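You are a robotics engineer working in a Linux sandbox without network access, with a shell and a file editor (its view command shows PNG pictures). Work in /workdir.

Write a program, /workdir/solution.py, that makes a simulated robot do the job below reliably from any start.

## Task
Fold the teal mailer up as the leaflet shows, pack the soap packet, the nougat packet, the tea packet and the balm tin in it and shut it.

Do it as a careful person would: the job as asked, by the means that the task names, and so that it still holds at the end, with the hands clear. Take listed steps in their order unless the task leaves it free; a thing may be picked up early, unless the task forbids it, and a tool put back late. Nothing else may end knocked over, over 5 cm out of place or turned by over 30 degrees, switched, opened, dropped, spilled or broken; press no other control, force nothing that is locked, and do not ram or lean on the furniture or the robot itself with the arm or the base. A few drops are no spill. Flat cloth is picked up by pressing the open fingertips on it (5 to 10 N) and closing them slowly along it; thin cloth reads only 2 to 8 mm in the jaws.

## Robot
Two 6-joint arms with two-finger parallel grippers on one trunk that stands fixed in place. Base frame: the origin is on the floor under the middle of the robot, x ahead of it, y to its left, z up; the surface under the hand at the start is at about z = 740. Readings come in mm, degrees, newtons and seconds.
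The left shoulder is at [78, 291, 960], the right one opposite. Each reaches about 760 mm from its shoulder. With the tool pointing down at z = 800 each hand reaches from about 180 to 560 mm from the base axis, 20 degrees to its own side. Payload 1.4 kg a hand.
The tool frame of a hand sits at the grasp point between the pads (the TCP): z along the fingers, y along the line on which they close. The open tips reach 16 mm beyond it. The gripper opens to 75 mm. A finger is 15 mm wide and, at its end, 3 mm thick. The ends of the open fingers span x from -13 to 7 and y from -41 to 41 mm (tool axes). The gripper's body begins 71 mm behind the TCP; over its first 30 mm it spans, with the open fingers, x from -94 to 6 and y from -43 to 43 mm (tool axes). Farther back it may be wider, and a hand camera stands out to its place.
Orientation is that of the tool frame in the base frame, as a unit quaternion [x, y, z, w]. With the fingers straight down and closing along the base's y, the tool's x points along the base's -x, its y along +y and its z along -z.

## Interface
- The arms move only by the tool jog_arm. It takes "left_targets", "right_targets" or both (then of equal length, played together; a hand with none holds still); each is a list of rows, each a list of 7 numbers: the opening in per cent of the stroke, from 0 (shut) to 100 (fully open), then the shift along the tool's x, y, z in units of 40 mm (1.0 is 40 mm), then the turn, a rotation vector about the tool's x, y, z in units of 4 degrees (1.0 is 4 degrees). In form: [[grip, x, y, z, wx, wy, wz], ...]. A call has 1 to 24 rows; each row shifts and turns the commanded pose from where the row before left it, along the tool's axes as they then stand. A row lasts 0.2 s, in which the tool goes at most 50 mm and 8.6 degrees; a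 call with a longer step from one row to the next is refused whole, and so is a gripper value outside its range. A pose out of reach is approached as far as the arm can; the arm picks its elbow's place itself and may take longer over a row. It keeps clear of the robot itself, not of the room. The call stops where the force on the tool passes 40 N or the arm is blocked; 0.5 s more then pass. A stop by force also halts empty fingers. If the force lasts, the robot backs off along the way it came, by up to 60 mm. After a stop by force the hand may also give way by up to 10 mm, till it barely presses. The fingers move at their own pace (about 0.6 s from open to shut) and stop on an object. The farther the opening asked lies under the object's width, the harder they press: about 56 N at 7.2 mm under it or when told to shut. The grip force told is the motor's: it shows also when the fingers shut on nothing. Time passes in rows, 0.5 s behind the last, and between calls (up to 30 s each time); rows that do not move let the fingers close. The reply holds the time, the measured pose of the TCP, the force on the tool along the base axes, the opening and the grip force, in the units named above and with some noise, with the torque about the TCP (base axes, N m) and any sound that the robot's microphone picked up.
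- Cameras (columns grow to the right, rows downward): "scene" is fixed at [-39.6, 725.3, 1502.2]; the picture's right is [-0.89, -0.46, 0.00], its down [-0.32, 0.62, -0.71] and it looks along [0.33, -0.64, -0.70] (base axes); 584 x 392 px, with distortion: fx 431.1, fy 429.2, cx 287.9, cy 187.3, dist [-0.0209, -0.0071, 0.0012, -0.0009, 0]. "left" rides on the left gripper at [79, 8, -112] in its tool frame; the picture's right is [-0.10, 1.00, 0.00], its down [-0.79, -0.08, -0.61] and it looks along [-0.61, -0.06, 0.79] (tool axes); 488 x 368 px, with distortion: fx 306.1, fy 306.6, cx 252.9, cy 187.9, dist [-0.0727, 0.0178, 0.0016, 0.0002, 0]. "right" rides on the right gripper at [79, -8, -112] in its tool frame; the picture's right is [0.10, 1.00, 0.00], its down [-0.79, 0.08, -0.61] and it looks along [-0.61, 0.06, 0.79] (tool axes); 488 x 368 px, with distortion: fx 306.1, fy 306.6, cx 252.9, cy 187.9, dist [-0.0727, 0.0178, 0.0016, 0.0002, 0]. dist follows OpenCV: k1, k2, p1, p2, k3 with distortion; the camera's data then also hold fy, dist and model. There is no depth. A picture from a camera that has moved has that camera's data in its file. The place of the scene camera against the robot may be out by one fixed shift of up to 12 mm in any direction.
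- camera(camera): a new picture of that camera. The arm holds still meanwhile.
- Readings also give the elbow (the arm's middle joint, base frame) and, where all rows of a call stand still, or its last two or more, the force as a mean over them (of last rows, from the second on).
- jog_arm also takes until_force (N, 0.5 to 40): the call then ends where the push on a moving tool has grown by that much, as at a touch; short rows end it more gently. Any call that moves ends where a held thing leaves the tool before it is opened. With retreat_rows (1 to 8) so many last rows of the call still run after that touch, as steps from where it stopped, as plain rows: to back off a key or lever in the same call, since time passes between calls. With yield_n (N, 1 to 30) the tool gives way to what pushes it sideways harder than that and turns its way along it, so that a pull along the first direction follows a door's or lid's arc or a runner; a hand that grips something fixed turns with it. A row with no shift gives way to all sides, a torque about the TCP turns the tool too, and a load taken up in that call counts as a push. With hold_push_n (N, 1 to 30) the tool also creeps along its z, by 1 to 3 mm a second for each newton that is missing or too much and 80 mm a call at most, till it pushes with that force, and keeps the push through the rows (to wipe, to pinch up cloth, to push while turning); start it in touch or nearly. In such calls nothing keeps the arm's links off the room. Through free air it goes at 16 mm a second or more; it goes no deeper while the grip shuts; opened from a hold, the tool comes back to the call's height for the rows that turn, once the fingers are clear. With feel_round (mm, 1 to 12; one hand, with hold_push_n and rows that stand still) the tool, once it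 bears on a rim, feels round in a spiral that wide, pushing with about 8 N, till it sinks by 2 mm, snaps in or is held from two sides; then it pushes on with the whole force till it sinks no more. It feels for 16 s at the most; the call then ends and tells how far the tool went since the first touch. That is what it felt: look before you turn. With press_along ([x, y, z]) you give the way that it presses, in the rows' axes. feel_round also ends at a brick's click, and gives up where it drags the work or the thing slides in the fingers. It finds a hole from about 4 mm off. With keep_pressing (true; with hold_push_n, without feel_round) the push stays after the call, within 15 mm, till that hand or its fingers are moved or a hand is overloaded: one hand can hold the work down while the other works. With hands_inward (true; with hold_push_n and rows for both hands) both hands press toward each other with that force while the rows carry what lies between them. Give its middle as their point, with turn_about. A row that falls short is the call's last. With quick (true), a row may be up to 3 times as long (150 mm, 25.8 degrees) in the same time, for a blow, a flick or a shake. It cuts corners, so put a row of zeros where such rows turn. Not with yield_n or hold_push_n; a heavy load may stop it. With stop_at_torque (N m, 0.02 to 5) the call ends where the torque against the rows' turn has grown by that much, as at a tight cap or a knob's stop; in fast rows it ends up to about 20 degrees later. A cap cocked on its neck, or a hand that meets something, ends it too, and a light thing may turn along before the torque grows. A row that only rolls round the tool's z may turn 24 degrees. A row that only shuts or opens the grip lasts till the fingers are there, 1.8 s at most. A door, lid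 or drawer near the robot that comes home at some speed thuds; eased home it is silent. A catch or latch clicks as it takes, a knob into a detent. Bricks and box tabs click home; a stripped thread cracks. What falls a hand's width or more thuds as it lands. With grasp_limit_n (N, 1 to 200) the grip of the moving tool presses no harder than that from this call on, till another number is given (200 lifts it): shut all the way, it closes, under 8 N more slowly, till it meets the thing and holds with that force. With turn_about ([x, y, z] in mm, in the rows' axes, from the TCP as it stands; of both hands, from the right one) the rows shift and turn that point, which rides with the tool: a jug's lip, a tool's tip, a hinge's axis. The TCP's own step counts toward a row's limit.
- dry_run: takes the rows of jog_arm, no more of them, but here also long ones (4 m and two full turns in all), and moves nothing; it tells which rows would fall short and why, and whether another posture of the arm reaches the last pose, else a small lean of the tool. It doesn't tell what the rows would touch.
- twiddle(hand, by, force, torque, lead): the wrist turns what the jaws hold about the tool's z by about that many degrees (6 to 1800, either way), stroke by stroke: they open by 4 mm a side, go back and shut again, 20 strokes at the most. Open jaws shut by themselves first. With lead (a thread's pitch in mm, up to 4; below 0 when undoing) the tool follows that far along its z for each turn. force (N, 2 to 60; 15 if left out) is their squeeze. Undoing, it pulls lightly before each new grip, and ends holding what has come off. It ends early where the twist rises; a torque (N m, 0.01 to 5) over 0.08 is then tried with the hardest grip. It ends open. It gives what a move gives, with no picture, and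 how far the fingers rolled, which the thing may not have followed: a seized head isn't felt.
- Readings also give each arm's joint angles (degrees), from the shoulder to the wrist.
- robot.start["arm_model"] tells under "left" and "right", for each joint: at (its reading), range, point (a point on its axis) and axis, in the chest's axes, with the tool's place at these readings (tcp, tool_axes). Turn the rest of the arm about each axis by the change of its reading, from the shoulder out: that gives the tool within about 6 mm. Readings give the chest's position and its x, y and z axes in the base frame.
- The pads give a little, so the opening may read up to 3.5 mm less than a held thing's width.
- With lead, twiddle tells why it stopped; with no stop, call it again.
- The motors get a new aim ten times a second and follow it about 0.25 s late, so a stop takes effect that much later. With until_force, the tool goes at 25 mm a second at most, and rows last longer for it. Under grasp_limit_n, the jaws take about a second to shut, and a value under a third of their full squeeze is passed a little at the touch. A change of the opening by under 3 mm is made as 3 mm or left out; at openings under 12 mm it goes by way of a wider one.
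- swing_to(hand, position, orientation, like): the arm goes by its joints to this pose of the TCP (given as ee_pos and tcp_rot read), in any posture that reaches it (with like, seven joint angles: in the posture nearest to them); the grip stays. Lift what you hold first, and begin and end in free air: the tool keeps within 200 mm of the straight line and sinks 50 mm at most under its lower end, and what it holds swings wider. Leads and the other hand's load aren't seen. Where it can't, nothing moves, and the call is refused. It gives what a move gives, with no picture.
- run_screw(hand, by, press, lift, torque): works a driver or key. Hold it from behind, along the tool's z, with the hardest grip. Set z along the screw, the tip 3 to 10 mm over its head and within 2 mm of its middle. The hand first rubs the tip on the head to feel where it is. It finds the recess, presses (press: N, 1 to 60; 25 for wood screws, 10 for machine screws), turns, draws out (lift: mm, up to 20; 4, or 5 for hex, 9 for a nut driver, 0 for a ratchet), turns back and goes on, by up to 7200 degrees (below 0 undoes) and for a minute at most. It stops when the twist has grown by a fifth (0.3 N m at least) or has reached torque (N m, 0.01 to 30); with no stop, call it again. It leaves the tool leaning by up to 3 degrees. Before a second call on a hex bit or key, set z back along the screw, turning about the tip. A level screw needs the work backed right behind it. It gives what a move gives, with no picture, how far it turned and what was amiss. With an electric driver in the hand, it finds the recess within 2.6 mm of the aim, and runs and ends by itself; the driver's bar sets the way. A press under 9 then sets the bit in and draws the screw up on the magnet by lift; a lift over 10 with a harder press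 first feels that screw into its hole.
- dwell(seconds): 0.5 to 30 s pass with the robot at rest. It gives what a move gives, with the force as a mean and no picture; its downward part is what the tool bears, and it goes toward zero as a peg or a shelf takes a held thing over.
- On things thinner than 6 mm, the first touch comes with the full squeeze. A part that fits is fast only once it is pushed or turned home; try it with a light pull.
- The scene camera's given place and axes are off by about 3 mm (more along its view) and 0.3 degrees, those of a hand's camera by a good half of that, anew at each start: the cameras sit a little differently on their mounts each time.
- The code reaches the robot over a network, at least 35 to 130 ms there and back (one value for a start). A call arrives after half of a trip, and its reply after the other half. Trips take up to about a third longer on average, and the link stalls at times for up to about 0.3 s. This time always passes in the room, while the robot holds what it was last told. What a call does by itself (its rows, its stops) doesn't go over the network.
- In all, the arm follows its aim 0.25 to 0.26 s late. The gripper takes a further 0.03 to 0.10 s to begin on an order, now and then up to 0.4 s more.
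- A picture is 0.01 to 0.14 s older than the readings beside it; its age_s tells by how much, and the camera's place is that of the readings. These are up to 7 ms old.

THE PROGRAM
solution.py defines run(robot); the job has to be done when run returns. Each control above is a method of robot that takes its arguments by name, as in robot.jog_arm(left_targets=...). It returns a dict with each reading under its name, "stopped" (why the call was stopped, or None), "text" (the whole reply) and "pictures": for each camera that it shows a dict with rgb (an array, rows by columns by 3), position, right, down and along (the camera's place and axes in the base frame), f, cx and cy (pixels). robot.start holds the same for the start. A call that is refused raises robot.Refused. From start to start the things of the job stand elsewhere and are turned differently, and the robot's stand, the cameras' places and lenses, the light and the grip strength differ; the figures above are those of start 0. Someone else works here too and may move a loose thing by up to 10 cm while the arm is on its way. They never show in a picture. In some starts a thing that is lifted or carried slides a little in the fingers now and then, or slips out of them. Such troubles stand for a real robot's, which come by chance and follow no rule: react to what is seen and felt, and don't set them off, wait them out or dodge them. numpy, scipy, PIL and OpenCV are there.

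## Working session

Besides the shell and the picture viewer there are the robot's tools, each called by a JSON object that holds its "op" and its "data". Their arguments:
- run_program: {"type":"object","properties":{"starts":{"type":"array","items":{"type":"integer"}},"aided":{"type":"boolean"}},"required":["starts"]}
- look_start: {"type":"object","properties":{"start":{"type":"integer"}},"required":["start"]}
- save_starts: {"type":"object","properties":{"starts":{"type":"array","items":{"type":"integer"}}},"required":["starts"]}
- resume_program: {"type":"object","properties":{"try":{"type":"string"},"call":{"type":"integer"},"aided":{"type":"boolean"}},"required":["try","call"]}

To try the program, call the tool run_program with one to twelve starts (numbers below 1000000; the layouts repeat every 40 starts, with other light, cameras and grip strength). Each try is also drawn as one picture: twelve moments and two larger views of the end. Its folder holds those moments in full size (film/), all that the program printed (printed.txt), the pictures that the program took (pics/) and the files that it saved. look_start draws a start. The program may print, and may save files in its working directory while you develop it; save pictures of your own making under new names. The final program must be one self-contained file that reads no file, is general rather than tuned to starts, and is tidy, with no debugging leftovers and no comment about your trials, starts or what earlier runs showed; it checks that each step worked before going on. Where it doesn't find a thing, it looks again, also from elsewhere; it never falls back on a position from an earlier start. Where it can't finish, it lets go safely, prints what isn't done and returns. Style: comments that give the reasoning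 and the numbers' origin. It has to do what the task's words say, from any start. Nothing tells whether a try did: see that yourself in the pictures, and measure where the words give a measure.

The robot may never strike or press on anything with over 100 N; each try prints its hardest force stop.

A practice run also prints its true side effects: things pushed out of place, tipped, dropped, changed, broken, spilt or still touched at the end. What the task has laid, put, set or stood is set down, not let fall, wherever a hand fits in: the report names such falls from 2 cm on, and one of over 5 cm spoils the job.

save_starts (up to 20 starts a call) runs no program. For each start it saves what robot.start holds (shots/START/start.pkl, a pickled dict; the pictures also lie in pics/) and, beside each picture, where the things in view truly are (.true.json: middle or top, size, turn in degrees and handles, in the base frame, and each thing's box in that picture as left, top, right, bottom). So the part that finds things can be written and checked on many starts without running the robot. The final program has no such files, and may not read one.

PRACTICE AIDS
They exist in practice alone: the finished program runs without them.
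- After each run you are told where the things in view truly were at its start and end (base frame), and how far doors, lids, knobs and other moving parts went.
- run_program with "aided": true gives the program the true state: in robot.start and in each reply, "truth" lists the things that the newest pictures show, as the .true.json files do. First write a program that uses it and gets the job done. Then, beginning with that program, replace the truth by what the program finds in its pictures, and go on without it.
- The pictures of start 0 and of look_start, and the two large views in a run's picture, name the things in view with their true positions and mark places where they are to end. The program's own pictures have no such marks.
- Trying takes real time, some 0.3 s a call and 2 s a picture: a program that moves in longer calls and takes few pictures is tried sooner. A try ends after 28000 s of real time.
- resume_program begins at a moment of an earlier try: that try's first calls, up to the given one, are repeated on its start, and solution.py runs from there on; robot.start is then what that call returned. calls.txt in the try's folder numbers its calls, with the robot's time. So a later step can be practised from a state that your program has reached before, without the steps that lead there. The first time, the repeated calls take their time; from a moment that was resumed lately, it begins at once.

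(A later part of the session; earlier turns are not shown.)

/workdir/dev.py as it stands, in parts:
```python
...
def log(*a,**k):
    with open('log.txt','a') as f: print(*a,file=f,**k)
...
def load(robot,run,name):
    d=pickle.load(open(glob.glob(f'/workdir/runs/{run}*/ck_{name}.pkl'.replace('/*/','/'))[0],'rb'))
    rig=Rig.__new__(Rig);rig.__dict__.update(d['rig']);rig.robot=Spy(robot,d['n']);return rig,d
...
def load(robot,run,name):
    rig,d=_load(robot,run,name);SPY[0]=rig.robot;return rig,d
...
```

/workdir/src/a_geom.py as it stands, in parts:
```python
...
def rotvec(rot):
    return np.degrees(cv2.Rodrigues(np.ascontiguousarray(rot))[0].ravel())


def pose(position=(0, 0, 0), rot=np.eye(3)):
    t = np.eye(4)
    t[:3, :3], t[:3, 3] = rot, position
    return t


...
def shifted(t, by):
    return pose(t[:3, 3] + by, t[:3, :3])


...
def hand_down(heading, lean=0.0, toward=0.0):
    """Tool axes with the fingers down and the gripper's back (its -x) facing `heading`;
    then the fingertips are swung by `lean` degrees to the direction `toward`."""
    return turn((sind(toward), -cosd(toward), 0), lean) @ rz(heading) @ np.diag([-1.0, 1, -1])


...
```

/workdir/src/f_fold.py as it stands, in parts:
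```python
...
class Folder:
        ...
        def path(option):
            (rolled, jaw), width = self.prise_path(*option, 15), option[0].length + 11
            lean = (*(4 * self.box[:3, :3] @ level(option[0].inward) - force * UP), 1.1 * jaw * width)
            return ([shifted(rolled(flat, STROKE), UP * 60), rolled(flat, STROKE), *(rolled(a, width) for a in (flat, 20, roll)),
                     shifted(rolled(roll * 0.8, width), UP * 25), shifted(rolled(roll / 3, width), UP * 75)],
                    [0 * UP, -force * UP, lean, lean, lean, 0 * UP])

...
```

```bash
cd /workdir; for s in 0 2 4 6 8 9 11 12 13 14; do echo "--- $s"; awk '/== ck 9/,/== ck 10/' runs/097_start$s/log.txt | grep -E "^(clamped|turned|off|down|pinched|again|light|slid|square|SEE)" | head -22 | cut -c1-170 | sed 's/ lfe=[0-9]*//; s/ rfe=[0-9]*//; s/ lbe=[0-9]*//; s/ rbe=[0-9]*//' | grep -E "^(clamped|turned|down|pinched|square)" | head -9; done
```

```text
--- 0
square [-95.2  -0.6  45.3] [-0.8  2.4 13.1] | #598 F=89 B=84 li=22
clamped 2.6 [149.6 -11.2  34.6] | #605 lt=-0 ro=30 rt=10 ri=12
turned 2.8 [139.9 -11.2  37.6] | #606 lo=15 ro=34 rt=82 ri=15
down [99.4 -9.3 14.9] | #622 ro=89 rt=92 ri=68
pinched 0 8.6 [94.9 -6.3 22. ] | #623 lo=17 rt=73 ri=108 y=-15 tilt=2
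clamped 2.6 [-150.1  -11.4   34.6] | #670 lo=34 lt=4 li=14
turned 2.8 [-141.6  -11.3   37.6] | #671 lt=70 li=26
down [-98.4 -10.1  17.2] | #689 lo=89 lt=98 li=60
pinched 0 8.4 [-92.5  -8.4  19.7] | #690 lt=72 li=108 rt=94 ri=87
--- 2
square [-95.7  -0.7  44.6] [ 0.2  1.3 12.9] | #551 F=88 B=83 lo=14
clamped 2.5 [150.1  -7.1  36.5] | #558 rt=5 ri=11
turned 2.8 [142.7  -6.1  41.2] | #559 rt=79 ri=15
down [100.3 -12.8  18.7] | #577 lo=12 ro=90 rt=89 ri=69
pinched 0 8.4 [96.9 -8.5 19.2] | #578 lo=14 rt=72 ri=108
clamped 2.5 [-149.3  -10.    35.5] | #625 lo=34 lt=8 li=10
turned 2.5 [-142.2  -10.    37.3] | #626 lt=83 li=13
down [-99.6  -9.6  15.4] | #643 lo=89 lt=98 li=62
pinched 0 8.4 [-94.4  -9.3  18.2] | #644 lt=72 li=108 rt=92 ri=88
--- 4
square [-95.    0.   47.8] [-1.8  1.9 14.4] | #569 F=81 B=82 lt=1 li=24 ro=34
clamped 2.5 [150.  -10.6  34.8] | #576 li=22 rt=6 ri=11
turned 2.8 [141.3  -9.6  38.4] | #577 lo=15 li=20 ro=36 rt=77 ri=17
down [101.2 -13.9  14.5] | #599 lt=-1 li=18 ro=89 rt=80 ri=82
pinched 0 8.4 [ 96.3 -11.3  16.5] | #600 F=83 rt=68 ri=112 y=8
square [-88.4 -13.3  47.9] [-1.7  0.  14.2] | #642 F=92 lo=1 ro=49
down [96.2 -3.3 18.8] | #674 lo=2 ro=89 rt=48 ri=109 x=465 y=1 yaw=-89
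pinched 0 8.4 [91.2 -4.6 20.2] | #675 rt=55 ri=124 x=463
--- 6
square [-92.3  -0.7  48.9] [ 0.4  2.  15. ] | #595 F=89 B=83 li=18 ro=32
clamped 2.5 [149.  -11.3  35.3] | #601 rt=3 ri=17
turned 2.5 [141.9  -9.9  36.9] | #602 ro=30 rt=72 ri=28 x=455
down [102.5 -14.8  14. ] | #623 lo=16 ro=89 rt=88 ri=76
pinched 0 8.5 [ 94.5 -13.3  15.4] | #624 rt=74 ri=107 y=-12
clamped 2.5 [-149.2  -10.4   37.4] | #669 lo=33 lt=9 li=9
turned 2.8 [-140.9   -9.5   41. ] | #670 lo=37 lt=82 li=12 rt=89 yaw=-92
down [-99.7 -10.5  16.4] | #687 lo=89 lt=98 li=61
pinched 0 8.5 [-94.1  -8.6  19.1] | #688 F=87 lt=72 li=108 rt=91 ri=88
--- 8
square [-97.   -1.4  47.5] [-0.8  4.  13.1] | #522 F=83 B=82 lo=14 li=23 ro=33
clamped 2.3 [149.5  -7.1  36.8] | #529 li=21 ro=36 rt=3 ri=13
turned 2.7 [141.1  -6.4  41.4] | #530 rt=74 ri=21 x=445 y=1
down [102.2 -16.5  12.7] | #551 lt=-0 ro=89 rt=91 ri=71 y=-1
pinched 0 8.6 [ 96.8 -14.4  13.1] | #552 rt=70 ri=110
clamped 2.3 [-150.1  -10.3   35.8] | #603 lo=33 lt=6 li=13
turned 2.7 [-141.4   -9.7   38.8] | #604 lo=35 lt=78 li=18
down [-99.3  -9.1  18. ] | #620 lo=89 lt=98 li=60
pinched 0 8.6 [-93.3  -8.6  20.4] | #621 lt=74 li=107 rt=92 ri=88 y=-7
--- 9
square [-92.8  -0.4  49.6] [-1.2  3.2 15.5] | #532 F=86 B=82 lo=11 li=24
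clamped 2.6 [149.6  -8.8  36.3] | #539 ro=34 rt=9 ri=9
turned 2.6 [140.8  -7.7  39.7] | #540 ro=37 rt=82 ri=12
down [102.5 -14.7  13.6] | #561 lo=13 ro=89 rt=86 ri=75
pinched 0 8.4 [ 96.8 -13.7  15.4] | #562 rt=70 ri=110 y=9
clamped 2.6 [-149.3  -10.    35.5] | #618 lo=33 lt=8 li=11
turned 2.6 [-142.8   -9.3   38.6] | #619 lt=84 li=14
down [-100.1  -10.9   13.3] | #636 lo=89 lt=98 li=62
--- 11
square [-91.2  -2.8  47.6] [-2.1  3.3 15.5] | #553 F=88 B=84 lo=15 lt=-1 li=18
clamped 2.5 [150.1 -10.2  35.3] | #559 ro=31 rt=9 ri=11
turned 2.5 [141.2  -9.8  36.9] | #560 ro=33 rt=82 ri=16
down [101.6 -14.   14.4] | #580 ro=89 rt=91 ri=70
pinched 0 8.4 [ 94.  -10.8  17.2] | #581 rt=74 ri=107 x=459
clamped 2.5 [-149.7  -10.6   35.9] | #627 lo=33 lt=11 li=8
turned 2.7 [-141.1   -9.7   42. ] | #628 lo=39 lt=81 li=11 x=461
down [-99.8 -11.   14.5] | #646 lo=89 lt=98 li=62
pinched 0 8.5 [-94.8  -9.9  17.1] | #647 lt=72 li=108
--- 12
square [-90.2  -2.1  50.2] [-1.1  1.9 14.8] | #514 F=90 B=84 lt=-1 li=20
clamped 2.5 [149.6 -10.8  35.7] | #520 ro=34 rt=12 ri=6
turned 2.9 [139.5  -9.3  43.3] | #521 ro=44 rt=72 ri=15
down [100.2 -10.1  13.8] | #537 ro=90 rt=89 ri=73
pinched 0 8.6 [96.4 -7.  18.8] | #538 lo=15 rt=74 ri=106 x=454
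clamped 2.7 [-149.1   -7.5   37.3] | #585 lo=33 lt=6 li=13
turned 2.7 [-140.6   -6.1   42.6] | #586 lo=37 lt=75 li=19
down [-101.6  -10.3   16.4] | #605 lo=89 lt=98 li=61
pinched 0 8.6 [-92.9 -10.2  16.9] | #606 lt=73 li=107 rt=94 ri=86 y=-7
--- 13
square [-91.9  -1.3  49.2] [ 0.   3.  14.8] | #544 F=86 B=83 li=24
clamped 2.7 [149.8 -10.9  34.7] | #551 lo=14 lt=-0 ro=34 rt=10 ri=8
turned 2.7 [142.2 -10.3  40. ] | #552 ro=38 rt=82 ri=11
down [102.8 -15.9  13.7] | #574 ro=89 rt=86 ri=74
pinched 0 8.4 [ 97.5 -14.7  14.2] | #575 rt=70 ri=110 x=452
clamped 2.7 [-149.6   -9.4   36.6] | #631 lo=35 lt=11 li=6
turned 2.7 [-141.7   -7.8   43.2] | #632 lo=41 lt=81 li=8
down [-100.6   -9.7   17.6] | #649 lo=90 lt=98 li=60
--- 14
square [-94.3   0.6  47.9] [-1.2  2.3 14.5] | #553 F=85 B=88 lo=13
clamped 2.5 [149.7  -9.6  36.6] | #560 ro=32 rt=10 ri=10
turned 2.8 [141.7  -9.7  38.2] | #561 ro=34 rt=84 ri=13
down [100.2 -12.6  13.4] | #578 ro=89 rt=97 ri=64
pinched 0 8.4 [97.5 -8.1 18.6] | #579 lo=14 rt=72 ri=109 x=455 y=8 yaw=-90 tilt=2
clamped 2.5 [-149.6  -10.5   35.2] | #625 lo=32 li=17
turned 2.8 [-142.5  -10.2   37.8] | #626 lt=68 li=32
down [-101.1  -11.5   15. ] | #644 lo=89 lt=98 li=62
pinched 0 8.4 [-93.9 -10.7  15.8] | #645 lt=72 li=108
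```

```bash
cd /workdir; for s in 0 2 6 8 9 13; do echo "--- $s"; awk '/== ck 9/,/== ck 10/' runs/097_start$s/log.txt | awk '/^rails|^down/{p=1} /^clamped/{p=0} /^SEE/{print; exit} p' | cut -c1-150 | grep -v "^    \[" | grep -v "^light" | sed 's/ [lr][fb]e=[0-9]*//g' ; done
```

```text
--- 0
rails [-92.2  -0.6  53.3] | #597 F=77 lo=13 li=28
square [-95.2  -0.6  45.3] [-0.8  2.4 13.1] | #598 F=89 B=84 li=22
down [99.4 -9.3 14.9] | #622 ro=89 rt=92 ri=68
pinched 0 8.6 [94.9 -6.3 22. ] | #623 lo=17 rt=73 ri=108 y=-15 tilt=2
again 8.6 | #625 rt=77
   #627 heard: click, click
slid [ 96.4 -14.4  13.9] 9.4 | #627 lo=13 rt=80 ri=101 tilt=0
off | #630 
seat [81.6 -2.6 57.4] | #633 rt=83 ri=96
SEE [444. -15.] -89.6 err -8 1 0.1 lt~0 li~20 ro~91 rt~90 ri~90 0.93 | #648 
--- 2
rails [-90.5  -1.2  53.3] | #550 F=75 lo=18 li=21
square [-95.7  -0.7  44.6] [ 0.2  1.3 12.9] | #551 F=88 B=83 lo=14
down [100.3 -12.8  18.7] | #577 lo=12 ro=90 rt=89 ri=69
pinched 0 8.4 [96.9 -8.5 19.2] | #578 lo=14 rt=72 ri=108
again 8.7 | #580 rt=74
   #582 heard: click, click
slid [ 97.7 -12.   15.2] 9.6 | #582 rt=80 ri=100 y=-2 tilt=0
off | #585 
seat [82.3 -3.5 57. ] | #588 lo=11 rt=84 ri=95
SEE [451.  10.] -92.0 err -1 12 2.0 lfe~80 lt~-1 li~22 ro~91 rt~110 ri~84 0.92 | #603 
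--- 6
rails [-90.2  -0.5  56.5] | #594 lo=17 lt=-0 li=20
square [-92.3  -0.7  48.9] [ 0.4  2.  15. ] | #595 F=89 B=83 li=18 ro=32
down [102.5 -14.8  14. ] | #623 lo=16 ro=89 rt=88 ri=76
pinched 0 8.5 [ 94.5 -13.3  15.4] | #624 rt=74 ri=107 y=-12
again 8.5 | #626 rt=75
   #628 heard: click, click
slid [ 94.6 -11.6  14.3] 9.4 | #628 lo=14 rt=80 ri=100
off | #631 
seat [77.6 -1.4 55.9] | #634 rt=84 ri=95
SEE [452.  -9.] -88.9 err -3 4 1.1 lo~9 lt~1 li~20 ro~91 rt~101 ri~90 0.94 | #649 
--- 8
rails [-93.3  -3.   54.9] | #521 lo=17 li=25
square [-97.   -1.4  47.5] [-0.8  4.  13.1] | #522 F=83 B=82 lo=14 li=23 ro=33
down [102.2 -16.5  12.7] | #551 lt=-0 ro=89 rt=91 ri=71 y=-1
pinched 0 8.6 [ 96.8 -14.4  13.1] | #552 rt=70 ri=110
again 8.6 | #554 ri=109
slid [ 99.  -16.6   8.8] 9.4 | #556 rt=78 ri=102 tilt=0
again 8.6 | #559 y=-5
   #561 heard: click, click
slid [ 98.2 -14.4   9.2] 9.4 | #561 lo=14 rt=80 ri=101
off | #564 
seat [80.6 -3.6 55.6] | #567 lo=12 rt=82 ri=97
SEE [449.  -6.] -91.8 err 6 -0 0.1 lfe~79 lt~3 li~20 ro~91 rt~100 ri~93 0.92 | #582 
--- 9
rails [-89.5  -1.7  57. ] | #531 F=80 lo=14 li=29
square [-92.8  -0.4  49.6] [-1.2  3.2 15.5] | #532 F=86 B=82 lo=11 li=24
down [102.5 -14.7  13.6] | #561 lo=13 ro=89 rt=86 ri=75
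pinched 0 8.4 [ 96.8 -13.7  15.4] | #562 rt=70 ri=110 y=9
again 8.4 | #564 ri=111 y=7
slid [ 98.9 -15.5  13.7] 9.4 | #566 lo=14 ro=90 rt=76 ri=105 tilt=0
again 8.4 | #569 
slid [ 99.6 -13.3  15.2] 9.6 | #571 rt=77
again 8.4 | #574 
slid [ 99.2 -11.9  15.4] 9.6 | #576 
off | #579 
   #582 heard: click, click
seat [80.8 -4.  54.8] | #582 rt=82 ri=98
SEE [447.  -1.] -90.1 err -2 -6 -0.4 lfe~78 lt~-1 li~25 ro~91 rt~101 ri~90 0.92 | #597 
--- 13
rails [-88.7  -2.   57. ] | #543 F=80 lo=12 li=30
square [-91.9  -1.3  49.2] [ 0.   3.  14.8] | #544 F=86 B=83 li=24
down [102.8 -15.9  13.7] | #574 ro=89 rt=86 ri=74
pinched 0 8.4 [ 97.5 -14.7  14.2] | #575 rt=70 ri=110 x=452
again 8.4 | #577 
slid [ 96.7 -10.7  11.3] 9.5 | #579 ro=90 rt=77 ri=104
again 8.4 | #582 y=-4
slid [ 96.6 -10.1  11. ] 9.5 | #584 rt=79 ri=102
again 8.6 | #587 
slid [96.8 -8.8 12. ] 9.5 | #589 
off | #592 
   #595 heard: click, click
seat [80.6 -1.3 55.7] | #595 rt=83 ri=97
SEE [447.  -6.] -88.9 err -5 -3 0.0 lt~1 li~20 ro~91 rt~100 ri~90 0.92 | #610 
```

```bash
cd /workdir; cat src/a_geom.py | sed -n 1,120p | grep -n "def \|^[A-Z]" | head -50; sed -n 1,91p src/e_model.py
```

```text
10:LEFT, RIGHT = "left", "right"
11:HANDS = (LEFT, RIGHT)
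12:TABLE = 740.0
13:UP = np.array([0.0, 0.0, 1.0])
14:CAMERA = np.array([79.0, 0.0, -112.0])      # a hand camera's place in the tool frame
23:def unit(v):
28:def turn(axis, degrees):
36:def rx(degrees):
40:def ry(degrees):
44:def rz(degrees):
48:def from_rotvec(degrees):
53:def rotvec(rot):
57:def pose(position=(0, 0, 0), rot=np.eye(3)):
63:def inv(t):
67:def apply(t, points):
71:def shifted(t, by):
75:def wrap(degrees):
79:def yaw_of(t):
83:def cosd(a):
87:def sind(a):
91:def blend(a, b, share):
97:def apart(a, b):
102:def hand_down(heading, lean=0.0, toward=0.0):
108:def bearing(v):
112:def gaze(position, target):
# ------------------------------------------------------- the jointed mailer

def mirrored(polygon):
    return [(-x, y) for x, y in polygon[::-1]]


def whole(half):
    return half + mirrored([p for p in half if p[0]])


def build_panels():
    """Each panel: its parent, a point of its crease, the direction from it to its parent,
    and its anticlockwise outline on the flat blank."""
    panels = {
        "floor": (None, (0, 0), 0, whole([(98.3, -56.4), (98.3, 56.4)])),
        "front": ("floor", (0, -56.4), 90, whole([(0, -104.5), (7, -107.5), (10.5, -114.6), (95, -114.6), (95, -56.4)])),
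        "back": ("floor", (0, 56.4), -90, whole([(95, 56.4), (95, 114.6)])),
        "lid": ("back", (0, 114.6), -90, whole([(87.2, 114.6), (87.2, 224.3)])),
        "tuck": ("lid", (0, 224.3), -90,
                 whole([(81.9, 224.3), (81.9, 256), (78.6, 266.4), (72, 272.6), (62, 275.8)]))}
    ear = [(95, 60), (146.5, 60), (146.5, 97.6), (122, 110.5), (95, 112.5)]
    right = {
        "front ear": ("front", 95, [(x, -y) for x, y in ear[::-1]]),
        "back ear": ("back", 95, ear),
        "outer": ("floor", 98.3, [(98.3, -57.9), (156.3, -57.9), (156.3, 57.9), (98.3, 57.9)]),
        "top": ("outer", 156.3, [(156.3, -57.9), (163, -54), (163, 54), (156.3, 57.9)]),
        "inner": ("top", 163, [(163, -54), (218.8, -50.9), (218.8, 50.9), (163, 54)]),
        "wing": ("lid", 87.2, [(87.2, 117), (99.5, 120.8), (112, 130), (125.5, 147.6), (135, 164.2),
                               (135, 200.4), (87.2, 216.6)])}
    for name, (parent, x, outline) in right.items():
        for side, sign in ((LEFT, -1), (RIGHT, 1)):
            panels[f"{side} {name}"] = (f"{side} {parent}" if parent in right else parent, (sign * x, 0),
                                        90 + 90 * sign, outline if sign > 0 else mirrored(outline))
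    return {name: (parent, np.array([*at, CARD / 2]), inward, np.array(outline, float))
            for name, (parent, at, inward, outline) in panels.items()}


PANELS = build_panels()


def panel_poses(angles):
    """For each panel, the motion that takes it from the flat blank to its folded place."""
    poses = {}
    for name, (parent, at, inward, _) in PANELS.items():
        rot = turn((-sind(inward), cosd(inward), 0), angles.get(name, 0.0))
        poses[name] = poses.get(parent, np.eye(4)) @ pose(at - rot @ at, rot)
    return poses


SLABS = {name: np.array([(x, y, z) for x, y in panel[3] for z in (0, CARD)]) for name, panel in PANELS.items()}
HINGES = list(PANELS)[1:]
# The walls and the lid meet other panels at a right angle; the flaps can fold farther.
FARTHEST = [91 if name.split()[-1] in ("front", "back", "outer", "lid") else 130 for name in HINGES]


def flat_pose(x, y, yaw):
    return pose((x, y, TABLE), rz(yaw))


class Sheets(Silhouette):
    """Card is teal on its faces but brown on its cut edges, so only the face toward a camera counts."""

    def covers(self, x):
        slabs = self.solids_of(x)
        return [view.cover([s[int((view.place[:3, 3] - s[0]) @ (s[1] - s[0]) > 0)::2] for s in slabs])
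                for view in self.views]


def fit_mailer(views, box, expected, doubtful=(), fixed=()):
    """The mailer's pose and its creases' angles from its silhouette, and how well that agrees with the
    pictures. Doubtful creases are searched over their whole range; an angle that makes no difference
    to the silhouette stays as expected."""
    def solids_of(x):
        place = flat_pose(*x[:3])
        return [apply(place @ motion, SLABS[name]) for name, motion in panel_poses(dict(zip(HINGES, x[3:]))).items()]

    def cost(x):
        # A degree off the expected angle has to gain 2 pixels.
        return 2.0 * np.abs(x - prior)[3:].sum() + 100 * np.abs(x[3:] - x[3:].clip(-3, FARTHEST)).sum()

    fit = Sheets(views, [np.clip((v.cool - 0.02) / 0.07, -1, 1) for v in views], solids_of)
    prior = np.r_[box[:2, 3], yaw_of(box), [expected.get(name, 0.0) for name in HINGES]]
    whole_body = np.r_[4, 4, 1.5, np.zeros(len(HINGES))]
    x, _ = fit.climb(prior, whole_body, (8, 3, 1))
    for name in list(doubtful) * 2:
        trials = np.tile(x, (14, 1))
        trials[1:, 3 + HINGES.index(name)] = np.arange(0, 130, 10)
        x = max(trials, key=lambda t: fit.score(t) - cost(t))
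        x, _ = fit.climb(x, whole_body, (1,))
    x, _ = fit.climb(x, np.r_[2, 2, 0.6, [3.0 * (name not in fixed) for name in HINGES]], (2, 1, 0.4), cost)
    return flat_pose(*x[:3]), dict(zip(HINGES, x[3:])), fit.agreement(x)[0]
```

```bash
cd /workdir; cat > q.py <<'E'
import json,glob
for i in range(20):
    T={}
    for f in glob.glob(f'shots/{i}/pics/*.true.json'):
        d=json.load(open(f))
        for t in (d if isinstance(d,list) else d.get('things',[])): T[t['name']]=t
    print(i,' '.join('%s(%.0f,%.0f,%.0f)'%(n[:4],*t['centre'][:2],t.get('yaw',0)) for n,t in T.items() if 'centre' in t and (n=='teal mailer' or 'mailer' not in n)))
E
python q.py; ls shots | wc -l; cat src/ea_table.py
```

```text
0 teal(308,36,-134) soap(346,397,-120) noug(340,476,-24) tea (282,-228,-160)
1 teal(455,-31,-176) soap(672,163,48) noug(485,163,162) tea (357,-493,-107) balm(510,-445,-77)
2 teal(465,-70,-57) soap(334,243,-74) noug(462,351,20) tea (510,-453,-39) balm(419,-382,-88)
3 teal(314,166,-51) soap(204,453,-92) noug(289,451,81) tea (377,-189,7) balm(417,-291,146)
4 teal(462,-21,-52) soap(653,287,80) noug(416,253,-124) tea (339,-196,57) balm(375,-375,-1)
5 teal(451,113,-127) soap(363,427,158) noug(375,316,-169) tea (433,-187,-136) balm(568,-321,52)
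6 teal(422,-94,67) soap(245,244,-50) noug(361,147,171) tea (600,-247,-100) balm(218,-227,-167)
7 teal(501,51,84) soap(486,477,68) noug(561,369,100) tea (422,-259,-77) balm(296,-128,29)
8 teal(376,-87,-10) soap(225,265,-72) noug(215,170,69) tea (242,-246,179) balm(375,-298,119)
9 teal(437,-33,172) soap(334,243,-110) noug(239,145,124) tea (340,-400,10) balm(507,-381,95)
10 teal(303,-163,-14) soap(193,130,75) noug(292,197,173) tea (235,-547,-50) balm(463,-475,91)
11 teal(408,15,-169) soap(311,223,16) noug(434,221,96) tea (304,-332,-11) balm(568,-292,71)
12 teal(447,-105,-127) soap(537,264,-54) noug(470,169,-176) tea (451,-446,-11) balm(629,-423,-66)
13 teal(409,-154,32) soap(369,302,11) noug(492,212,119) tea (473,-366,-78) balm(642,-396,-76)
14 teal(533,69,144) soap(468,360,99) noug(573,332,177) tea (507,-373,-122) balm(403,-327,-47)
15 teal(333,-41,-85) soap(413,387,-46) noug(245,243,126) tea (601,-251,-11) balm(394,-432,116)
16 teal(542,43,123) soap(366,336,-91) noug(264,162,93) tea (431,-315,120) balm(330,-321,61)
17 teal(342,-65,116) soap(339,262,-24) noug(424,199,-179) tea (214,-395,169) balm(321,-385,-153)
18 teal(470,43,-113) soap(432,327,75) noug(548,322,137) tea (640,-392,-59) balm(469,-277,93)
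19 teal(573,-69,95) soap(393,291,3) noug(435,185,169) tea (505,-401,-179) balm(421,-288,8)
20
# ------------------------------------------------- the table and the things

def cell_of(points):
    index = np.round((np.asarray(points, float)[..., :2] - GROUND[0, 0, :2]) / CELL).astype(int)
    return tuple(np.moveaxis(np.clip(index, 0, np.array(GROUND.shape[:2]) - 1), -1, 0))


def largest_part(mask):
    count, labels, stats, _ = cv2.connectedComponentsWithStats(mask.astype(np.uint8))
    return labels == 1 + np.argmax(stats[1:, cv2.CC_STAT_AREA]) if count > 1 else np.zeros(mask.shape, bool)


def convex(mask):
    filled = np.zeros(mask.shape, np.uint8)
    if mask.any():
        cv2.fillConvexPoly(filled, cv2.convexHull(cv2.findNonZero(mask.astype(np.uint8))), 1)
    return filled > 0


def best_rectangle(votes, middle):
    """The rectangle of the map round `middle` that gathers the most votes."""
    def mask(x):
        corners = np.array([(-x[0], -x[2]), (x[1], -x[2]), (x[1], x[3]), (-x[0], x[3])]) @ rz(x[4])[:2, :2].T + middle[:2]
        cells = np.round((corners - GROUND[0, 0, :2]) / CELL).astype(np.int32)
        return cv2.fillConvexPoly(np.zeros(votes.shape, np.uint8), cells[:, ::-1].copy(), 1) > 0

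    x = np.array([80.0, 80, 400, 400, 0])
    for _ in range(4):
        for i, values in enumerate([np.arange(40, 500, 4)] * 2 + [np.arange(300, 900, 6)] * 2 + [np.arange(-12, 12, 0.5)]):
            x[i] = max(values, key=lambda v: votes[mask(np.r_[x[:i], v, x[i + 1:]])].sum())
    return mask(x)


WHITE = np.array([-0.22, 0.32])     # the tint of paper and of white print


class Table:
    """Where the table's top is free to work on, and the colour of its wood in each hand's camera."""

    def __init__(self, views, middle):
        beside = (np.linalg.norm(GROUND - middle, axis=-1) < 380) & (GROUND[..., 0] > middle[0] - 80)
        self.chroma = {hand: np.median(np.concatenate(
            [v.sample(v.chroma, v.project(GROUND))[beside & (v.from_above(v.warm) > 0.99)]
             for v in views if v.name == hand]), 0) for hand in HANDS}
        seen = sum(v.from_above(np.ones(v.clear.shape)) for v in views)

        def mostly(test, share):
            return sum(v.from_above(test(v)) for v in views) > np.maximum(0.5, share * seen)

        wood = mostly(lambda v: (np.linalg.norm(self.tint(v), axis=-1) < 0.12) & (v.bright > 40), 0.4)
        paper = mostly(lambda v: (np.linalg.norm(self.tint(v) - WHITE, axis=-1) < 0.15) & (v.bright > 130), 0.3)
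        unknown = mostly(lambda v: v.teal, 0) | (seen < 0.5)
        self.top = best_rectangle(np.where(wood, 1.0, np.where(unknown, -0.05, -0.6)), middle)
        paper &= self.top & ~wood & (GROUND[..., 0] > middle[0]) & (np.abs(GROUND[..., 1] - middle[1]) < 450)
        paper = cv2.morphologyEx(paper.astype(np.uint8), cv2.MORPH_OPEN, np.ones((2, 2)))
        self.leaflet = convex(largest_part(cv2.dilate(paper, np.ones((9, 9)))) & (paper > 0))
        self.to_edge = CELL * cv2.distanceTransform(np.pad(self.top, 1).astype(np.uint8), cv2.DIST_L2, 5)[1:-1, 1:-1]
        self.to_leaflet = CELL * cv2.distanceTransform((~self.leaflet).astype(np.uint8), cv2.DIST_L2, 5)
        # The robot's shadow may hide the near edge, so things are sought a little beyond the top.
        self.about = (cv2.dilate(self.top.astype(np.uint8), np.ones((21, 5))) > 0) & ~self.leaflet
        self.near = GROUND[..., 0][self.top].min()
        self.far = GROUND[..., 0][self.leaflet].min(initial=GROUND[..., 0][self.top].max())

    def tint(self, view):
        """Colours as they differ from the wood's, which takes out a camera's cast."""
        return view.chroma - self.chroma[view.name]


class Thing:
    """One of the things to pack: an upright prism of one colour with print on it."""

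    def __init__(self, name, size, tint, round_=False):
        self.name, self.size, self.tint, self.round = name, size, np.array(tint), round_
        half = np.array(size[:2]) / 2
        angles = np.arange(0, 360, 22.5)
        outline = half * (np.c_[cosd(angles), sind(angles)] if round_ else [(1, 1), (-1, 1), (-1, -1), (1, -1)])
        self.corners = np.array([(x, y, z) for x, y in outline for z in (0, size[2])])
        self.place = None

    def turned_like(self, other):
        """Of the poses that look alike, the one nearest to another."""
        off = wrap(yaw_of(other) - yaw_of(self.place))
        return self.place @ pose(rot=rz(off if self.round else 180 * round(off / 180)))

    def distance(self, points):
        """How far points lie outside it, seen from above."""
        local = np.abs(apply(inv(self.place), points)[..., :2]) - np.array(self.size[:2]) / 2
        return np.linalg.norm(np.maximum(local, 0), axis=-1)

    def colour(self, table, view):
        """Pixels that are at least half way from the wood's colour to its own."""
        tint, way = table.tint(view), unit(self.tint)
        along, across = tint @ way, np.abs(tint @ (way[1], -way[0]))
        return (along > 0.5 * np.linalg.norm(self.tint)) & (across < 0.03 + 0.35 * along) & (view.bright > 25)

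    def silhouette(self, table, view, near):
        """The hull of its colour about a place; print and glare inside it don't matter."""
        ring = [near + 62 * np.array([cosd(a), sind(a), 0]) + UP * z for a in range(0, 360, 30) for z in (0, 25)]
        own = self.colour(table, view) & (view.cover([np.array(ring)]) & view.clear > 0)
        own = cv2.morphologyEx(own.astype(np.uint8), cv2.MORPH_OPEN, np.ones((2, 2)), anchor=(0, 0))
        own = np.roll(own, (1, 1), (0, 1))
        return convex(largest_part(cv2.dilate(own, np.ones((15, 15)))) & (own > 0))

    def spot(self, table, views, within):
        """The cell of the table's map, among those `within`, where most of its colour is seen."""
        votes = sum(v.from_above(self.colour(table, v), self.size[2] / 2) for v in views).astype(np.float32)
        # Only a patch of about its size counts, not a wide area such as the floor beyond the edge.
        patches = cv2.GaussianBlur(votes, (0, 0), 4) - 2.5 * cv2.GaussianBlur(votes, (0, 0), 16)
        _, most, _, (column, row) = cv2.minMaxLoc(patches * within)
        return GROUND[row, column] if most > 0.05 else None

    def fit(self, table, views, guess, floor=0.0):
        """Its pose near a guess, or None if the pictures don't show it there."""
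        def solids_of(x):
            return [apply(shifted(flat_pose(*x), UP * floor), self.corners)]

        votes = [self.silhouette(table, v, guess) * 2.0 - 1 for v in views]
        fit = Silhouette(views, votes, solids_of)
        steps = (1, 1, 0 if self.round else 1.5)
        starts = [fit.climb((*guess[:2], yaw), steps, (8, 4)) for yaw in ((0,) if self.round else (0, 45, 90, 135))]
        x, _ = fit.climb(max(starts, key=lambda s: s[1])[0], steps, (2, 1, 0.4))
        agreement, pixels = fit.agreement(x)
        self.quality = agreement, pixels
        return flat_pose(*x) if agreement > 0.5 and pixels > 250 else None


def things_to_pack():
    """Sizes in mm, and tints: olive, yellow, red and purple."""
    return [Thing("soap packet", (58, 40, 22), (-0.31, -0.2)), Thing("nougat packet", (72, 30, 20), (-0.04, -0.55)),
            Thing("tea packet", (60, 44, 22), (0.58, 0.12)), Thing("balm tin", (45, 45, 22), (0.12, 0.68), True)]
```

```bash
cd /workdir; ls runs/097_start3 runs/097_start3/film runs/097_start10/pics | head -60 | tr '\n' ' '; cat mont.py | head -30
```

```text
runs/097_start10/pics: 000_left.json 000_left.png 000_right.json 000_right.png 000_scene.json 000_scene.png 005_left.json 005_left.png 009_left.json 009_left.png 013_left.json 013_left.png 016_left.json 016_left.png 020_left.json 020_left.png 023_left.json 023_left.png 028_right.json 028_right.png 032_right.json 032_right.png 036_right.json 036_right.png 040_right.json 040_right.png 043_right.json 043_right.png 047_right.json 047_right.png 052_left.json 052_left.png 054_right.json 054_right.png 058_left.json 058_left.png 060_right.json 060_right.png 064_left.json 064_left.png 066_right.json 066_right.png 070_left.json 070_left.png 072_right.json 072_right.png 080_right.json 080_right.png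 084_right.json 084_right.png 102_right.json 102_right.png 107_right.json 107_right.png 112_left.json 112_left.png 115_left.json 115_left.png 135_left.json import sys,glob,cv2,numpy as np
# mont.py run cols scale pattern...
run=glob.glob(f'/workdir/runs/{sys.argv[1]}*')[0];cols=int(sys.argv[2]);s=float(sys.argv[3])
fs=sorted(glob.glob(run+'/pics/*.png'))
sel=sys.argv[4:]
if len(sel)==1 and sel[0].startswith('-'): fs=fs[int(sel[0]):]
elif sel: fs=[f for p in sel for f in fs if f.split('/')[-1].startswith(p)]
ims=[]
for f in fs:
    im=cv2.resize(cv2.imread(f),(int(488*s),int(368*s)),interpolation=cv2.INTER_CUBIC if s>1 else cv2.INTER_AREA);cv2.putText(im,f.split('/')[-1][:-4],(4,14),0,.45,(0,0,255),1);ims.append(im)
while len(ims)%cols: ims.append(ims[0]*0)
cv2.imwrite('/workdir/v/m.png',np.vstack([np.hstack(ims[i:i+cols]) for i in range(0,len(ims),cols)]))
```

```bash
cd /workdir; python - <<'E'
import cv2,numpy as np
a=cv2.imread('runs/097_start3/pics/000_scene.png');b=cv2.imread('runs/097_start10/pics/000_scene.png')
cv2.imwrite('v/m.png',np.hstack([a,b]))
E
sed -n 95,120p src/a_geom.py; cat off.py
```

```text
def apart(a, b):
    """Distance (mm) and angle (degrees) between two poses."""
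    return np.linalg.norm(a[:3, 3] - b[:3, 3]), np.linalg.norm(rotvec(a[:3, :3].T @ b[:3, :3]))


def hand_down(heading, lean=0.0, toward=0.0):
    """Tool axes with the fingers down and the gripper's back (its -x) facing `heading`;
    then the fingertips are swung by `lean` degrees to the direction `toward`."""
    return turn((sind(toward), -cosd(toward), 0), lean) @ rz(heading) @ np.diag([-1.0, 1, -1])


def bearing(v):
    return np.degrees(np.arctan2(v[1], v[0]))


def gaze(position, target):
    """The tool pose at `position` from which the hand's camera sees `target` above the fingers,
    that is 24 degrees from the tool's z toward the gripper's back."""
    rot = hand_down(0)
    for _ in range(4):
        sight = np.subtract(target, position) - rot @ CAMERA
        slant = np.degrees(np.arctan2(np.hypot(*sight[:2]), -sight[2]))
        rot = hand_down(bearing(sight), slant - 24, bearing(sight))
    return pose(position, rot)
from dev import *
def ckload(run,name):
    d=pickle.load(open(glob.glob(f'/workdir/runs/{run}*/ck_{name}.pkl')[0],'rb'))
    rig=Rig.__new__(Rig);rig.__dict__.update(d['rig']);F=Job(rig);F.__dict__.update(d['F']);return F
```

View /workdir/v/m.png

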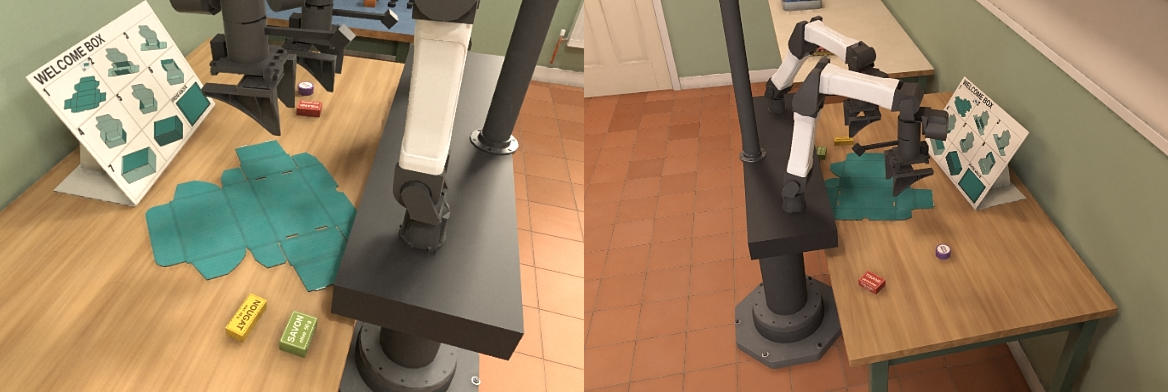

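```bash
cd /workdir; cat src/ia_shove.py
```

```text
# ------------------------------------------------------- lining the blank up

# The flat blank can't be gripped, so a fingertip pushes it by its rim. It then slides and turns
# about its centroid as if the table's friction acted on a ring of this radius.
CENTROID, FRICTION_RADIUS = np.array([0.0, 55.0]), 130.0
# Places on the rim with room for the fingertip, and the direction square to the rim there.
RIM = [(40, -114.6, 90), (80, -114.6, 90), (146.5, -80, 180), (146.5, 80, 180), (195, -52.2, 90), (195, 52.2, -90),
       (218.8, -28, 180), (218.8, 28, 180), (135, 182, 180), (111, 208.4, -109), (81.9, 243, 180), (15, 275.8, -90),
       (46, 275.8, -90)]
RIM += [(-x, y, 180 - a) for x, y, a in RIM]
SHOVES = np.array([(*place, length) for place in RIM for length in (20, 40, 65, 95, 130, 170)], float)
RUN_UP = 18.0


def as_complex(points):
    return points[..., 0] + 1j * points[..., 1]


def as_points(numbers):
    return np.stack([numbers.real, numbers.imag], -1)


def slide(centre, heading, shoves, shares):
    """The blank's centroid and heading, and the fingertip's place, that share of the way through
    each shove. All are complex numbers in the base frame."""
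    arm, way = as_complex(shoves[..., :2] - CENTROID), np.exp(1j * np.radians(shoves[..., 2]))
    curve = (arm.conj() * way).imag / FRICTION_RADIUS ** 2 + 1e-9
    path = shares * shoves[..., 3] / np.abs(way + 1j * curve * arm)
    turned = np.exp(1j * curve * path)
    centre, heading = centre + heading * way * (turned - 1) / (1j * curve), heading * turned
    return centre, heading, centre + heading * arm


class Shover(Packer):
    """Brings the flat blank to lie across the table, where both hands can reach its long walls."""

    jammed = ()     # the places on the rim at which the fingertip got stuck

    def misplaced(self, centre, heading, slack=1.0):
        """How far (mm, a degree counting 2.5) the blank is from that pose; the lid may lie to either side."""
        near = max(335, self.table.near + 80)
        across = np.abs(centre.imag + 15 * np.sign(heading.real)) - 25 * slack
        ahead = np.abs(centre.real - (near + 425) / 2) - max(425 - near, 20) / 2 - 12 * (slack - 1)
        askew = np.degrees(np.arcsin(np.abs(heading.imag).clip(0, 1))) - 5 * slack
        return np.linalg.norm(np.maximum([across, ahead, 2.5 * askew], 0), axis=0)

    def crowding(self, points, margin):
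        """How far points come within a margin of the leaflet or a thing."""
        room = self.table.to_leaflet[cell_of(as_points(points))]
        for thing in self.things:
            room = np.minimum(room, np.abs(points - as_complex(thing.place[:2, 3])) - 36)
        return np.maximum(margin - room, 0)

    def shove_costs(self, centre, heading):
        """For each of some poses and every shove: the pose that follows, and what speaks against it."""
        centre, heading = centre[:, None, None], heading[:, None, None]
        centres, headings, tips = slide(centre, heading, SHOVES[:, None], np.linspace(0, 1, 4))
        tips[..., 0] -= RUN_UP * (heading * np.exp(1j * np.radians(SHOVES[:, None, 2])))[..., 0]
        rim = centres[..., None] + headings[..., None] * as_complex(OUTLINE[::2] - CENTROID)
        reach = np.minimum(np.abs(tips - (60 + 300j)), np.abs(tips - (60 - 300j)))
        on_table = self.table.to_edge
        unsafe = ((reach > 620) | (tips.real < 235) | (on_table[cell_of(as_points(tips))] < 16)
                  | (self.crowding(tips, 35) > 0)).any(-1)
        # The blank must not come nearer to the leaflet or the table's edge than it is, or than is safe.
        crowded = self.crowding(rim, 10).max(-1) + np.maximum(75 - on_table[cell_of(as_points(centres))], 0)
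        worse = (crowded - crowded[..., :1]).max(-1)
        cost = 14 + 0.06 * SHOVES[:, 3] + 0.15 * np.maximum(reach - 520, 0).max(-1) + 15 * worse + 1e4 * unsafe
        return centres[..., -1], headings[..., -1], cost, 3 * crowded[..., -1]

    def blank_state(self):
        return as_complex(apply(self.box, (*CENTROID, 0))), np.exp(1j * np.radians(yaw_of(self.box)))

    def plan_shoves(self):
        """The shoves, ranked by the best that a beam search of four moves makes of each."""
        centre, heading = (np.array([v]) for v in self.blank_state())
        spent, best, first = np.zeros(1), np.full(len(SHOVES), np.inf), None
        for _ in range(4):
            centre, heading, cost, crowded = self.shove_costs(centre, heading)
            first = np.arange(len(SHOVES)) if first is None else np.repeat(first, len(SHOVES))
            centre, heading, spent = centre.ravel(), heading.ravel(), (spent[:, None] + cost).ravel()
            left = self.misplaced(centre, heading) + crowded.ravel()
            total = spent + left + 15 * (left > 0)
            np.minimum.at(best, first, total)
            # Of plans that end alike only the cheapest goes on, which keeps the beam varied.
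            order = np.argsort(total)
            keys = np.c_[as_points(centre / 25), np.angle(heading) / 0.15].round()[order]
            kept = order[np.sort(np.unique(keys, axis=0, return_index=True)[1])[:70]]
            centre, heading, spent, first = centre[kept], heading[kept], spent[kept], first[kept]
        return [SHOVES[i] for i in np.argsort(best) if best[i] < 5e3]

    def digging(self, hand, place, way):
        """By how many newtons the soft arm presses harder on the table for each newton of drag.
        Near 1, the fingertip jams."""
        arm = self.rig.arms[hand]
        q = arm.posture(place)
        return arm.yielding(q, way)[2] / arm.yielding(q, UP)[2]

    def shove_path(self, shove):
        """A hand that can do this shove, its poses, and the forces that keep the tip sliding on the table."""
        centre, heading = self.blank_state()
        tips = slide(centre, heading, shove, np.linspace(0, 1, int(shove[3] / 8) + 1))[2]
        tips = np.r_[tips[0] - np.array([RUN_UP, 12, 6]) * heading * np.exp(1j * np.radians(shove[2])), tips]
        points = np.c_[as_points(tips), np.full(len(tips), TABLE - 1)]
        ways = [unit(way) for way in np.gradient(points, axis=0)]
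        pushes = [3.5 * way - 6.0 * UP for way in ways]
        for hand in sorted(HANDS, key=lambda h: np.linalg.norm(points.mean(0) - self.rig.arms[h].points[0])):
            out = bearing(points.mean(0) - self.rig.arms[hand].points[0])
            for lean, aside in product((0, 15, 30, 42, -15), (0, 70, -70, 105, -105)):
                rot = hand_down(out + aside, lean, out)
                poses = [pose(p - rot @ (0, 0, TIP), rot) for p in points]
                checked = [poses[0], poses[len(poses) // 2], poses[-1]]
                if (self.is_free(hand, [shifted(poses[0], UP * 60), *checked, shifted(poses[-1], UP * 60)])
                        and self.rig.ease(hand, poses[::3], pushes[::3]) > 2
                        and max(self.digging(hand, poses[i], ways[i]) for i in (0, -1)) < 0.5):
                    return hand, poses, pushes
        return None

    def shove(self):
        rig = self.rig
        for shove in self.plan_shoves()[:40]:
            if tuple(shove[:2]) not in self.jammed[-3:] and (path := self.shove_path(shove)):
                break
        else:
            raise Trouble("no fingertip can get at the blank's rim")
        hand, poses, pushes = path
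        centre, heading, _ = slide(*self.blank_state(), shove, 1.0)
        note('shove', hand, shove, 'expect', as_points(centre - heading * as_complex(CENTROID)).round(), round(np.degrees(np.angle(heading))))
        self.stow(other(hand))
        rig.travel({hand: shifted(poses[0], UP * 60)}, {hand: 0})
        rig.move(hand, shifted(poses[0], UP * 14), pace=25)
        rig.settle(hand, shifted(poses[0], UP * 14), most=12)
        self.press(hand, shifted(rig.aim[hand], UP * -14), 6)
        rig.play({hand: poses + poses[-1:] * 2}, pushes={hand: pushes})
        push, way = pushes[-1], unit(poses[-1][:3, 3] - poses[-2][:3, 3])
        # Friction varies, so what is left of the way is made up with more push.
        for _ in range(3):
            lag = (poses[-1] - rig.where(hand))[:3, 3] @ way
            note('   lag', round(lag))
            if not 8 < lag < 70:
                break
            push = push + way * min(3, lag / (rig.arms[hand].yielding(rig.joints(hand), way) @ way))
            rig.play({hand: poses[-1:] * 3}, pushes={hand: [push]})
        if lag > 25:
            self.jammed += (tuple(shove[:2]),)
        rig.back_off(hand, [shifted(rig.where(hand), UP * 60)], push, pace=10)
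        self.box = flat_pose(*as_points(centre - heading * as_complex(CENTROID)), np.degrees(np.angle(heading)))

    def see_blank(self):
        """Find the flat blank anew from both sides."""
        self.park(*HANDS, out=220)
        views = [self.rig.look(h) for h in HANDS]
        self.box, _, agreement = fit_mailer(views, search_blank(views)[0], {})
        note('blank', self.box[:2, 3].round(), round(yaw_of(self.box)), round(agreement, 2))
        if agreement < 0.7:
            self.find_blank()

    def line_up(self):
        # Where the leaflet leaves little room, less and less is asked for.
        slacks = iter(np.linspace(1.7, 3.3, 17))

        def in_place():
            self.see_blank()
            return self.misplaced(*self.blank_state(), slack=next(slacks)) == 0

        self.persist("the blank won't be pushed into place", self.shove, in_place, tries=16)
```

```bash
cd /workdir; cat > solution.py <<'E'
import sys;sys.path.insert(0,'/workdir')
from dev import *
@guarded
def run(robot):
    rig=Rig(robot)
    def dry(T):
        rows=[];a=rig.command[LEFT]
        for b in (shifted(T,UP*200),T):
            s=inv(a)@b;rows.append([100.0,*(s[:3,3]/40).tolist(),*(rotvec(s[:3,:3])/4).tolist()]);a=b
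        return robot.dry_run(left_targets=rows)
    r=dry(pose((350,300,800),hand_down(0)));log(list(r),r['text'][:400])
    r=dry(pose((190,130,770),hand_down(-120)));log(r['text'][:600])
    r=dry(pose((790,130,770),hand_down(0)));log(r['text'][:600])
    for y in (380,420,460,500,540,580):
        log(y,[x for x in range(140,300,10) if 'short' not in dry(pose((x,y,765),hand_down(0)))['text'].replace('no row','')][:1],
            [x for x in range(140,300,10) if 'body' not in dry(pose((x,y,765),hand_down(0)))['text']][:1])
E
```

```text
(no output)
```

{"op": "run_program", "data": {"starts": [3]}}

```text
start 3: the program ran to its end; ended at 16 s after 195 calls; force stops 0; side effects: none; picture: runs/098_start3/film.png
truly, at the start (base frame, mm): teal mailer middle [314.0, 166.0, 741.0], turned -51.0 degrees; soap packet middle [204.0, 453.0, 751.0], turned -92.0 degrees; teal mailer inside top [317.0, 168.0, 743.0], turned -51.0 degrees; nougat packet middle [289.0, 451.0, 750.0], turned 81.0 degrees; tea packet middle [377.0, -189.0, 751.0], turned 7.0 degrees; balm tin middle [417.0, -291.0, 751.0], turned 146.0 degrees; teal mailer right front ear middle [325.0, 20.0, 741.0], turned to -0.0 degrees (shut 90.0, open 0.0); teal mailer front wall middle [248.0, 112.0, 741.0], turned to 0.0 degrees (shut 90.0, open 0.0); teal mailer right outer wall middle [395.0, 67.0, 741.0], turned to -0.0 degrees (shut 90.0, open 0.0); teal mailer right wall top middle [415.0, 42.0, 741.0], turned to 0.0 degrees (shut 90.0, open 0.0); teal mailer right inner wall middle [435.0, 17.0, 741.0], turned to 0.0 degrees (shut 90.0, open 0.0); teal mailer left back ear middle [303.0, 312.0, 741.0], turned to 0.0 degrees (shut 90.0, open 0.0); teal mailer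 left outer wall middle [233.0, 265.0, 741.0], turned to -0.0 degrees (shut 90.0, open 0.0); teal mailer left wall top middle [213.0, 290.0, 741.0], turned to 0.0 degrees (shut 90.0, open 0.0); teal mailer back wall middle [380.0, 220.0, 741.0], turned to -0.0 degrees (shut 90.0, open 0.0); teal mailer left inner wall middle [193.0, 314.0, 741.0], turned to 0.0 degrees (shut 90.0, open 0.0)
truly, at the end (base frame, mm): teal mailer middle [314.0, 166.0, 741.0], turned -51.0 degrees; soap packet middle [204.0, 453.0, 751.0], turned -92.0 degrees; teal mailer inside top [317.0, 168.0, 743.0], turned -51.0 degrees; nougat packet middle [289.0, 451.0, 750.0], turned 81.0 degrees; tea packet middle [377.0, -189.0, 751.0], turned 7.0 degrees; balm tin middle [417.0, -291.0, 751.0], turned 146.0 degrees; teal mailer right front ear middle [325.0, 20.0, 741.0], turned to -0.0 degrees (shut 90.0, open 0.0); teal mailer front wall middle [248.0, 112.0, 741.0], turned to 0.0 degrees (shut 90.0, open 0.0); teal mailer right outer wall middle [395.0, 67.0, 741.0], turned to -0.0 degrees (shut 90.0, open 0.0); teal mailer right wall top middle [415.0, 42.0, 741.0], turned to 0.0 degrees (shut 90.0, open 0.0); teal mailer right inner wall middle [435.0, 17.0, 741.0], turned to 0.0 degrees (shut 90.0, open 0.0); teal mailer left back ear middle [303.0, 312.0, 741.0], turned to 0.0 degrees (shut 90.0, open 0.0); teal mailer left outer wall middle [233.0, 265.0, 741.0], turned to -0.0 degrees (shut 90.0, open 0.0); teal mailer left wall top middle [213.0, 290.0, 741.0], turned to 0.0 degrees (shut 90.0, open 0.0); teal mailer back wall middle [380.0, 220.0, 741.0], turned to -0.0 degrees (shut 90.0, open 0.0); teal mailer left inner wall middle [193.0, 314.0, 741.0], turned to 0.0 degrees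 (shut 90.0, open 0.0)
truly, parts that move: teal mailer right front ear turns from 90 (shut) to 0 (open) degrees: -0 at the start, -0 to -0 on the way, -0 at the end; teal mailer front wall turns from 90 (shut) to 0 (open) degrees: 0 at the start, 0 to 0 on the way, 0 at the end; teal mailer right outer wall turns from 90 (shut) to 0 (open) degrees: -0 at the start, -0 to -0 on the way, -0 at the end; teal mailer right wall top turns from 90 (shut) to 0 (open) degrees: 0 at the start, 0 to 0 on the way, 0 at the end; teal mailer right inner wall turns from 90 (shut) to 0 (open) degrees: 0 at the start, 0 to 0 on the way, 0 at the end; teal mailer left back ear turns from 90 (shut) to 0 (open) degrees: 0 at the start, 0 to 0 on the way, 0 at the end; teal mailer left outer wall turns from 90 (shut) to 0 (open) degrees: -0 at the start, -0 to -0 on the way, -0 at the end; teal mailer left wall top turns from 90 (shut) to 0 (open) degrees: 0 at the start, 0 to 0 on the way, 0 at the end
```

```bash
cd /workdir; cat runs/098*/log.txt
```

```text
['stopped', 'text', 'every row is in reach', 'pictures'] every row is in reach
left hand would fall short: row 2 (row 2: the arm would meet the other arm; short by 173.0 mm and 0.0 degrees; no clear posture reaches the last pose from here)
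left hand would fall short: row 1, 2 (row 1: joint 4 at its end (1 is at the shoulder); short by 390.0 mm and 0.0 degrees; no clear posture reaches the last pose from here)
380 [190] [190]
420 [180] [180]
460 [180] [180]
500 [140] [140]
540 [140] [140]
580 [140] [140]
wall 25
```

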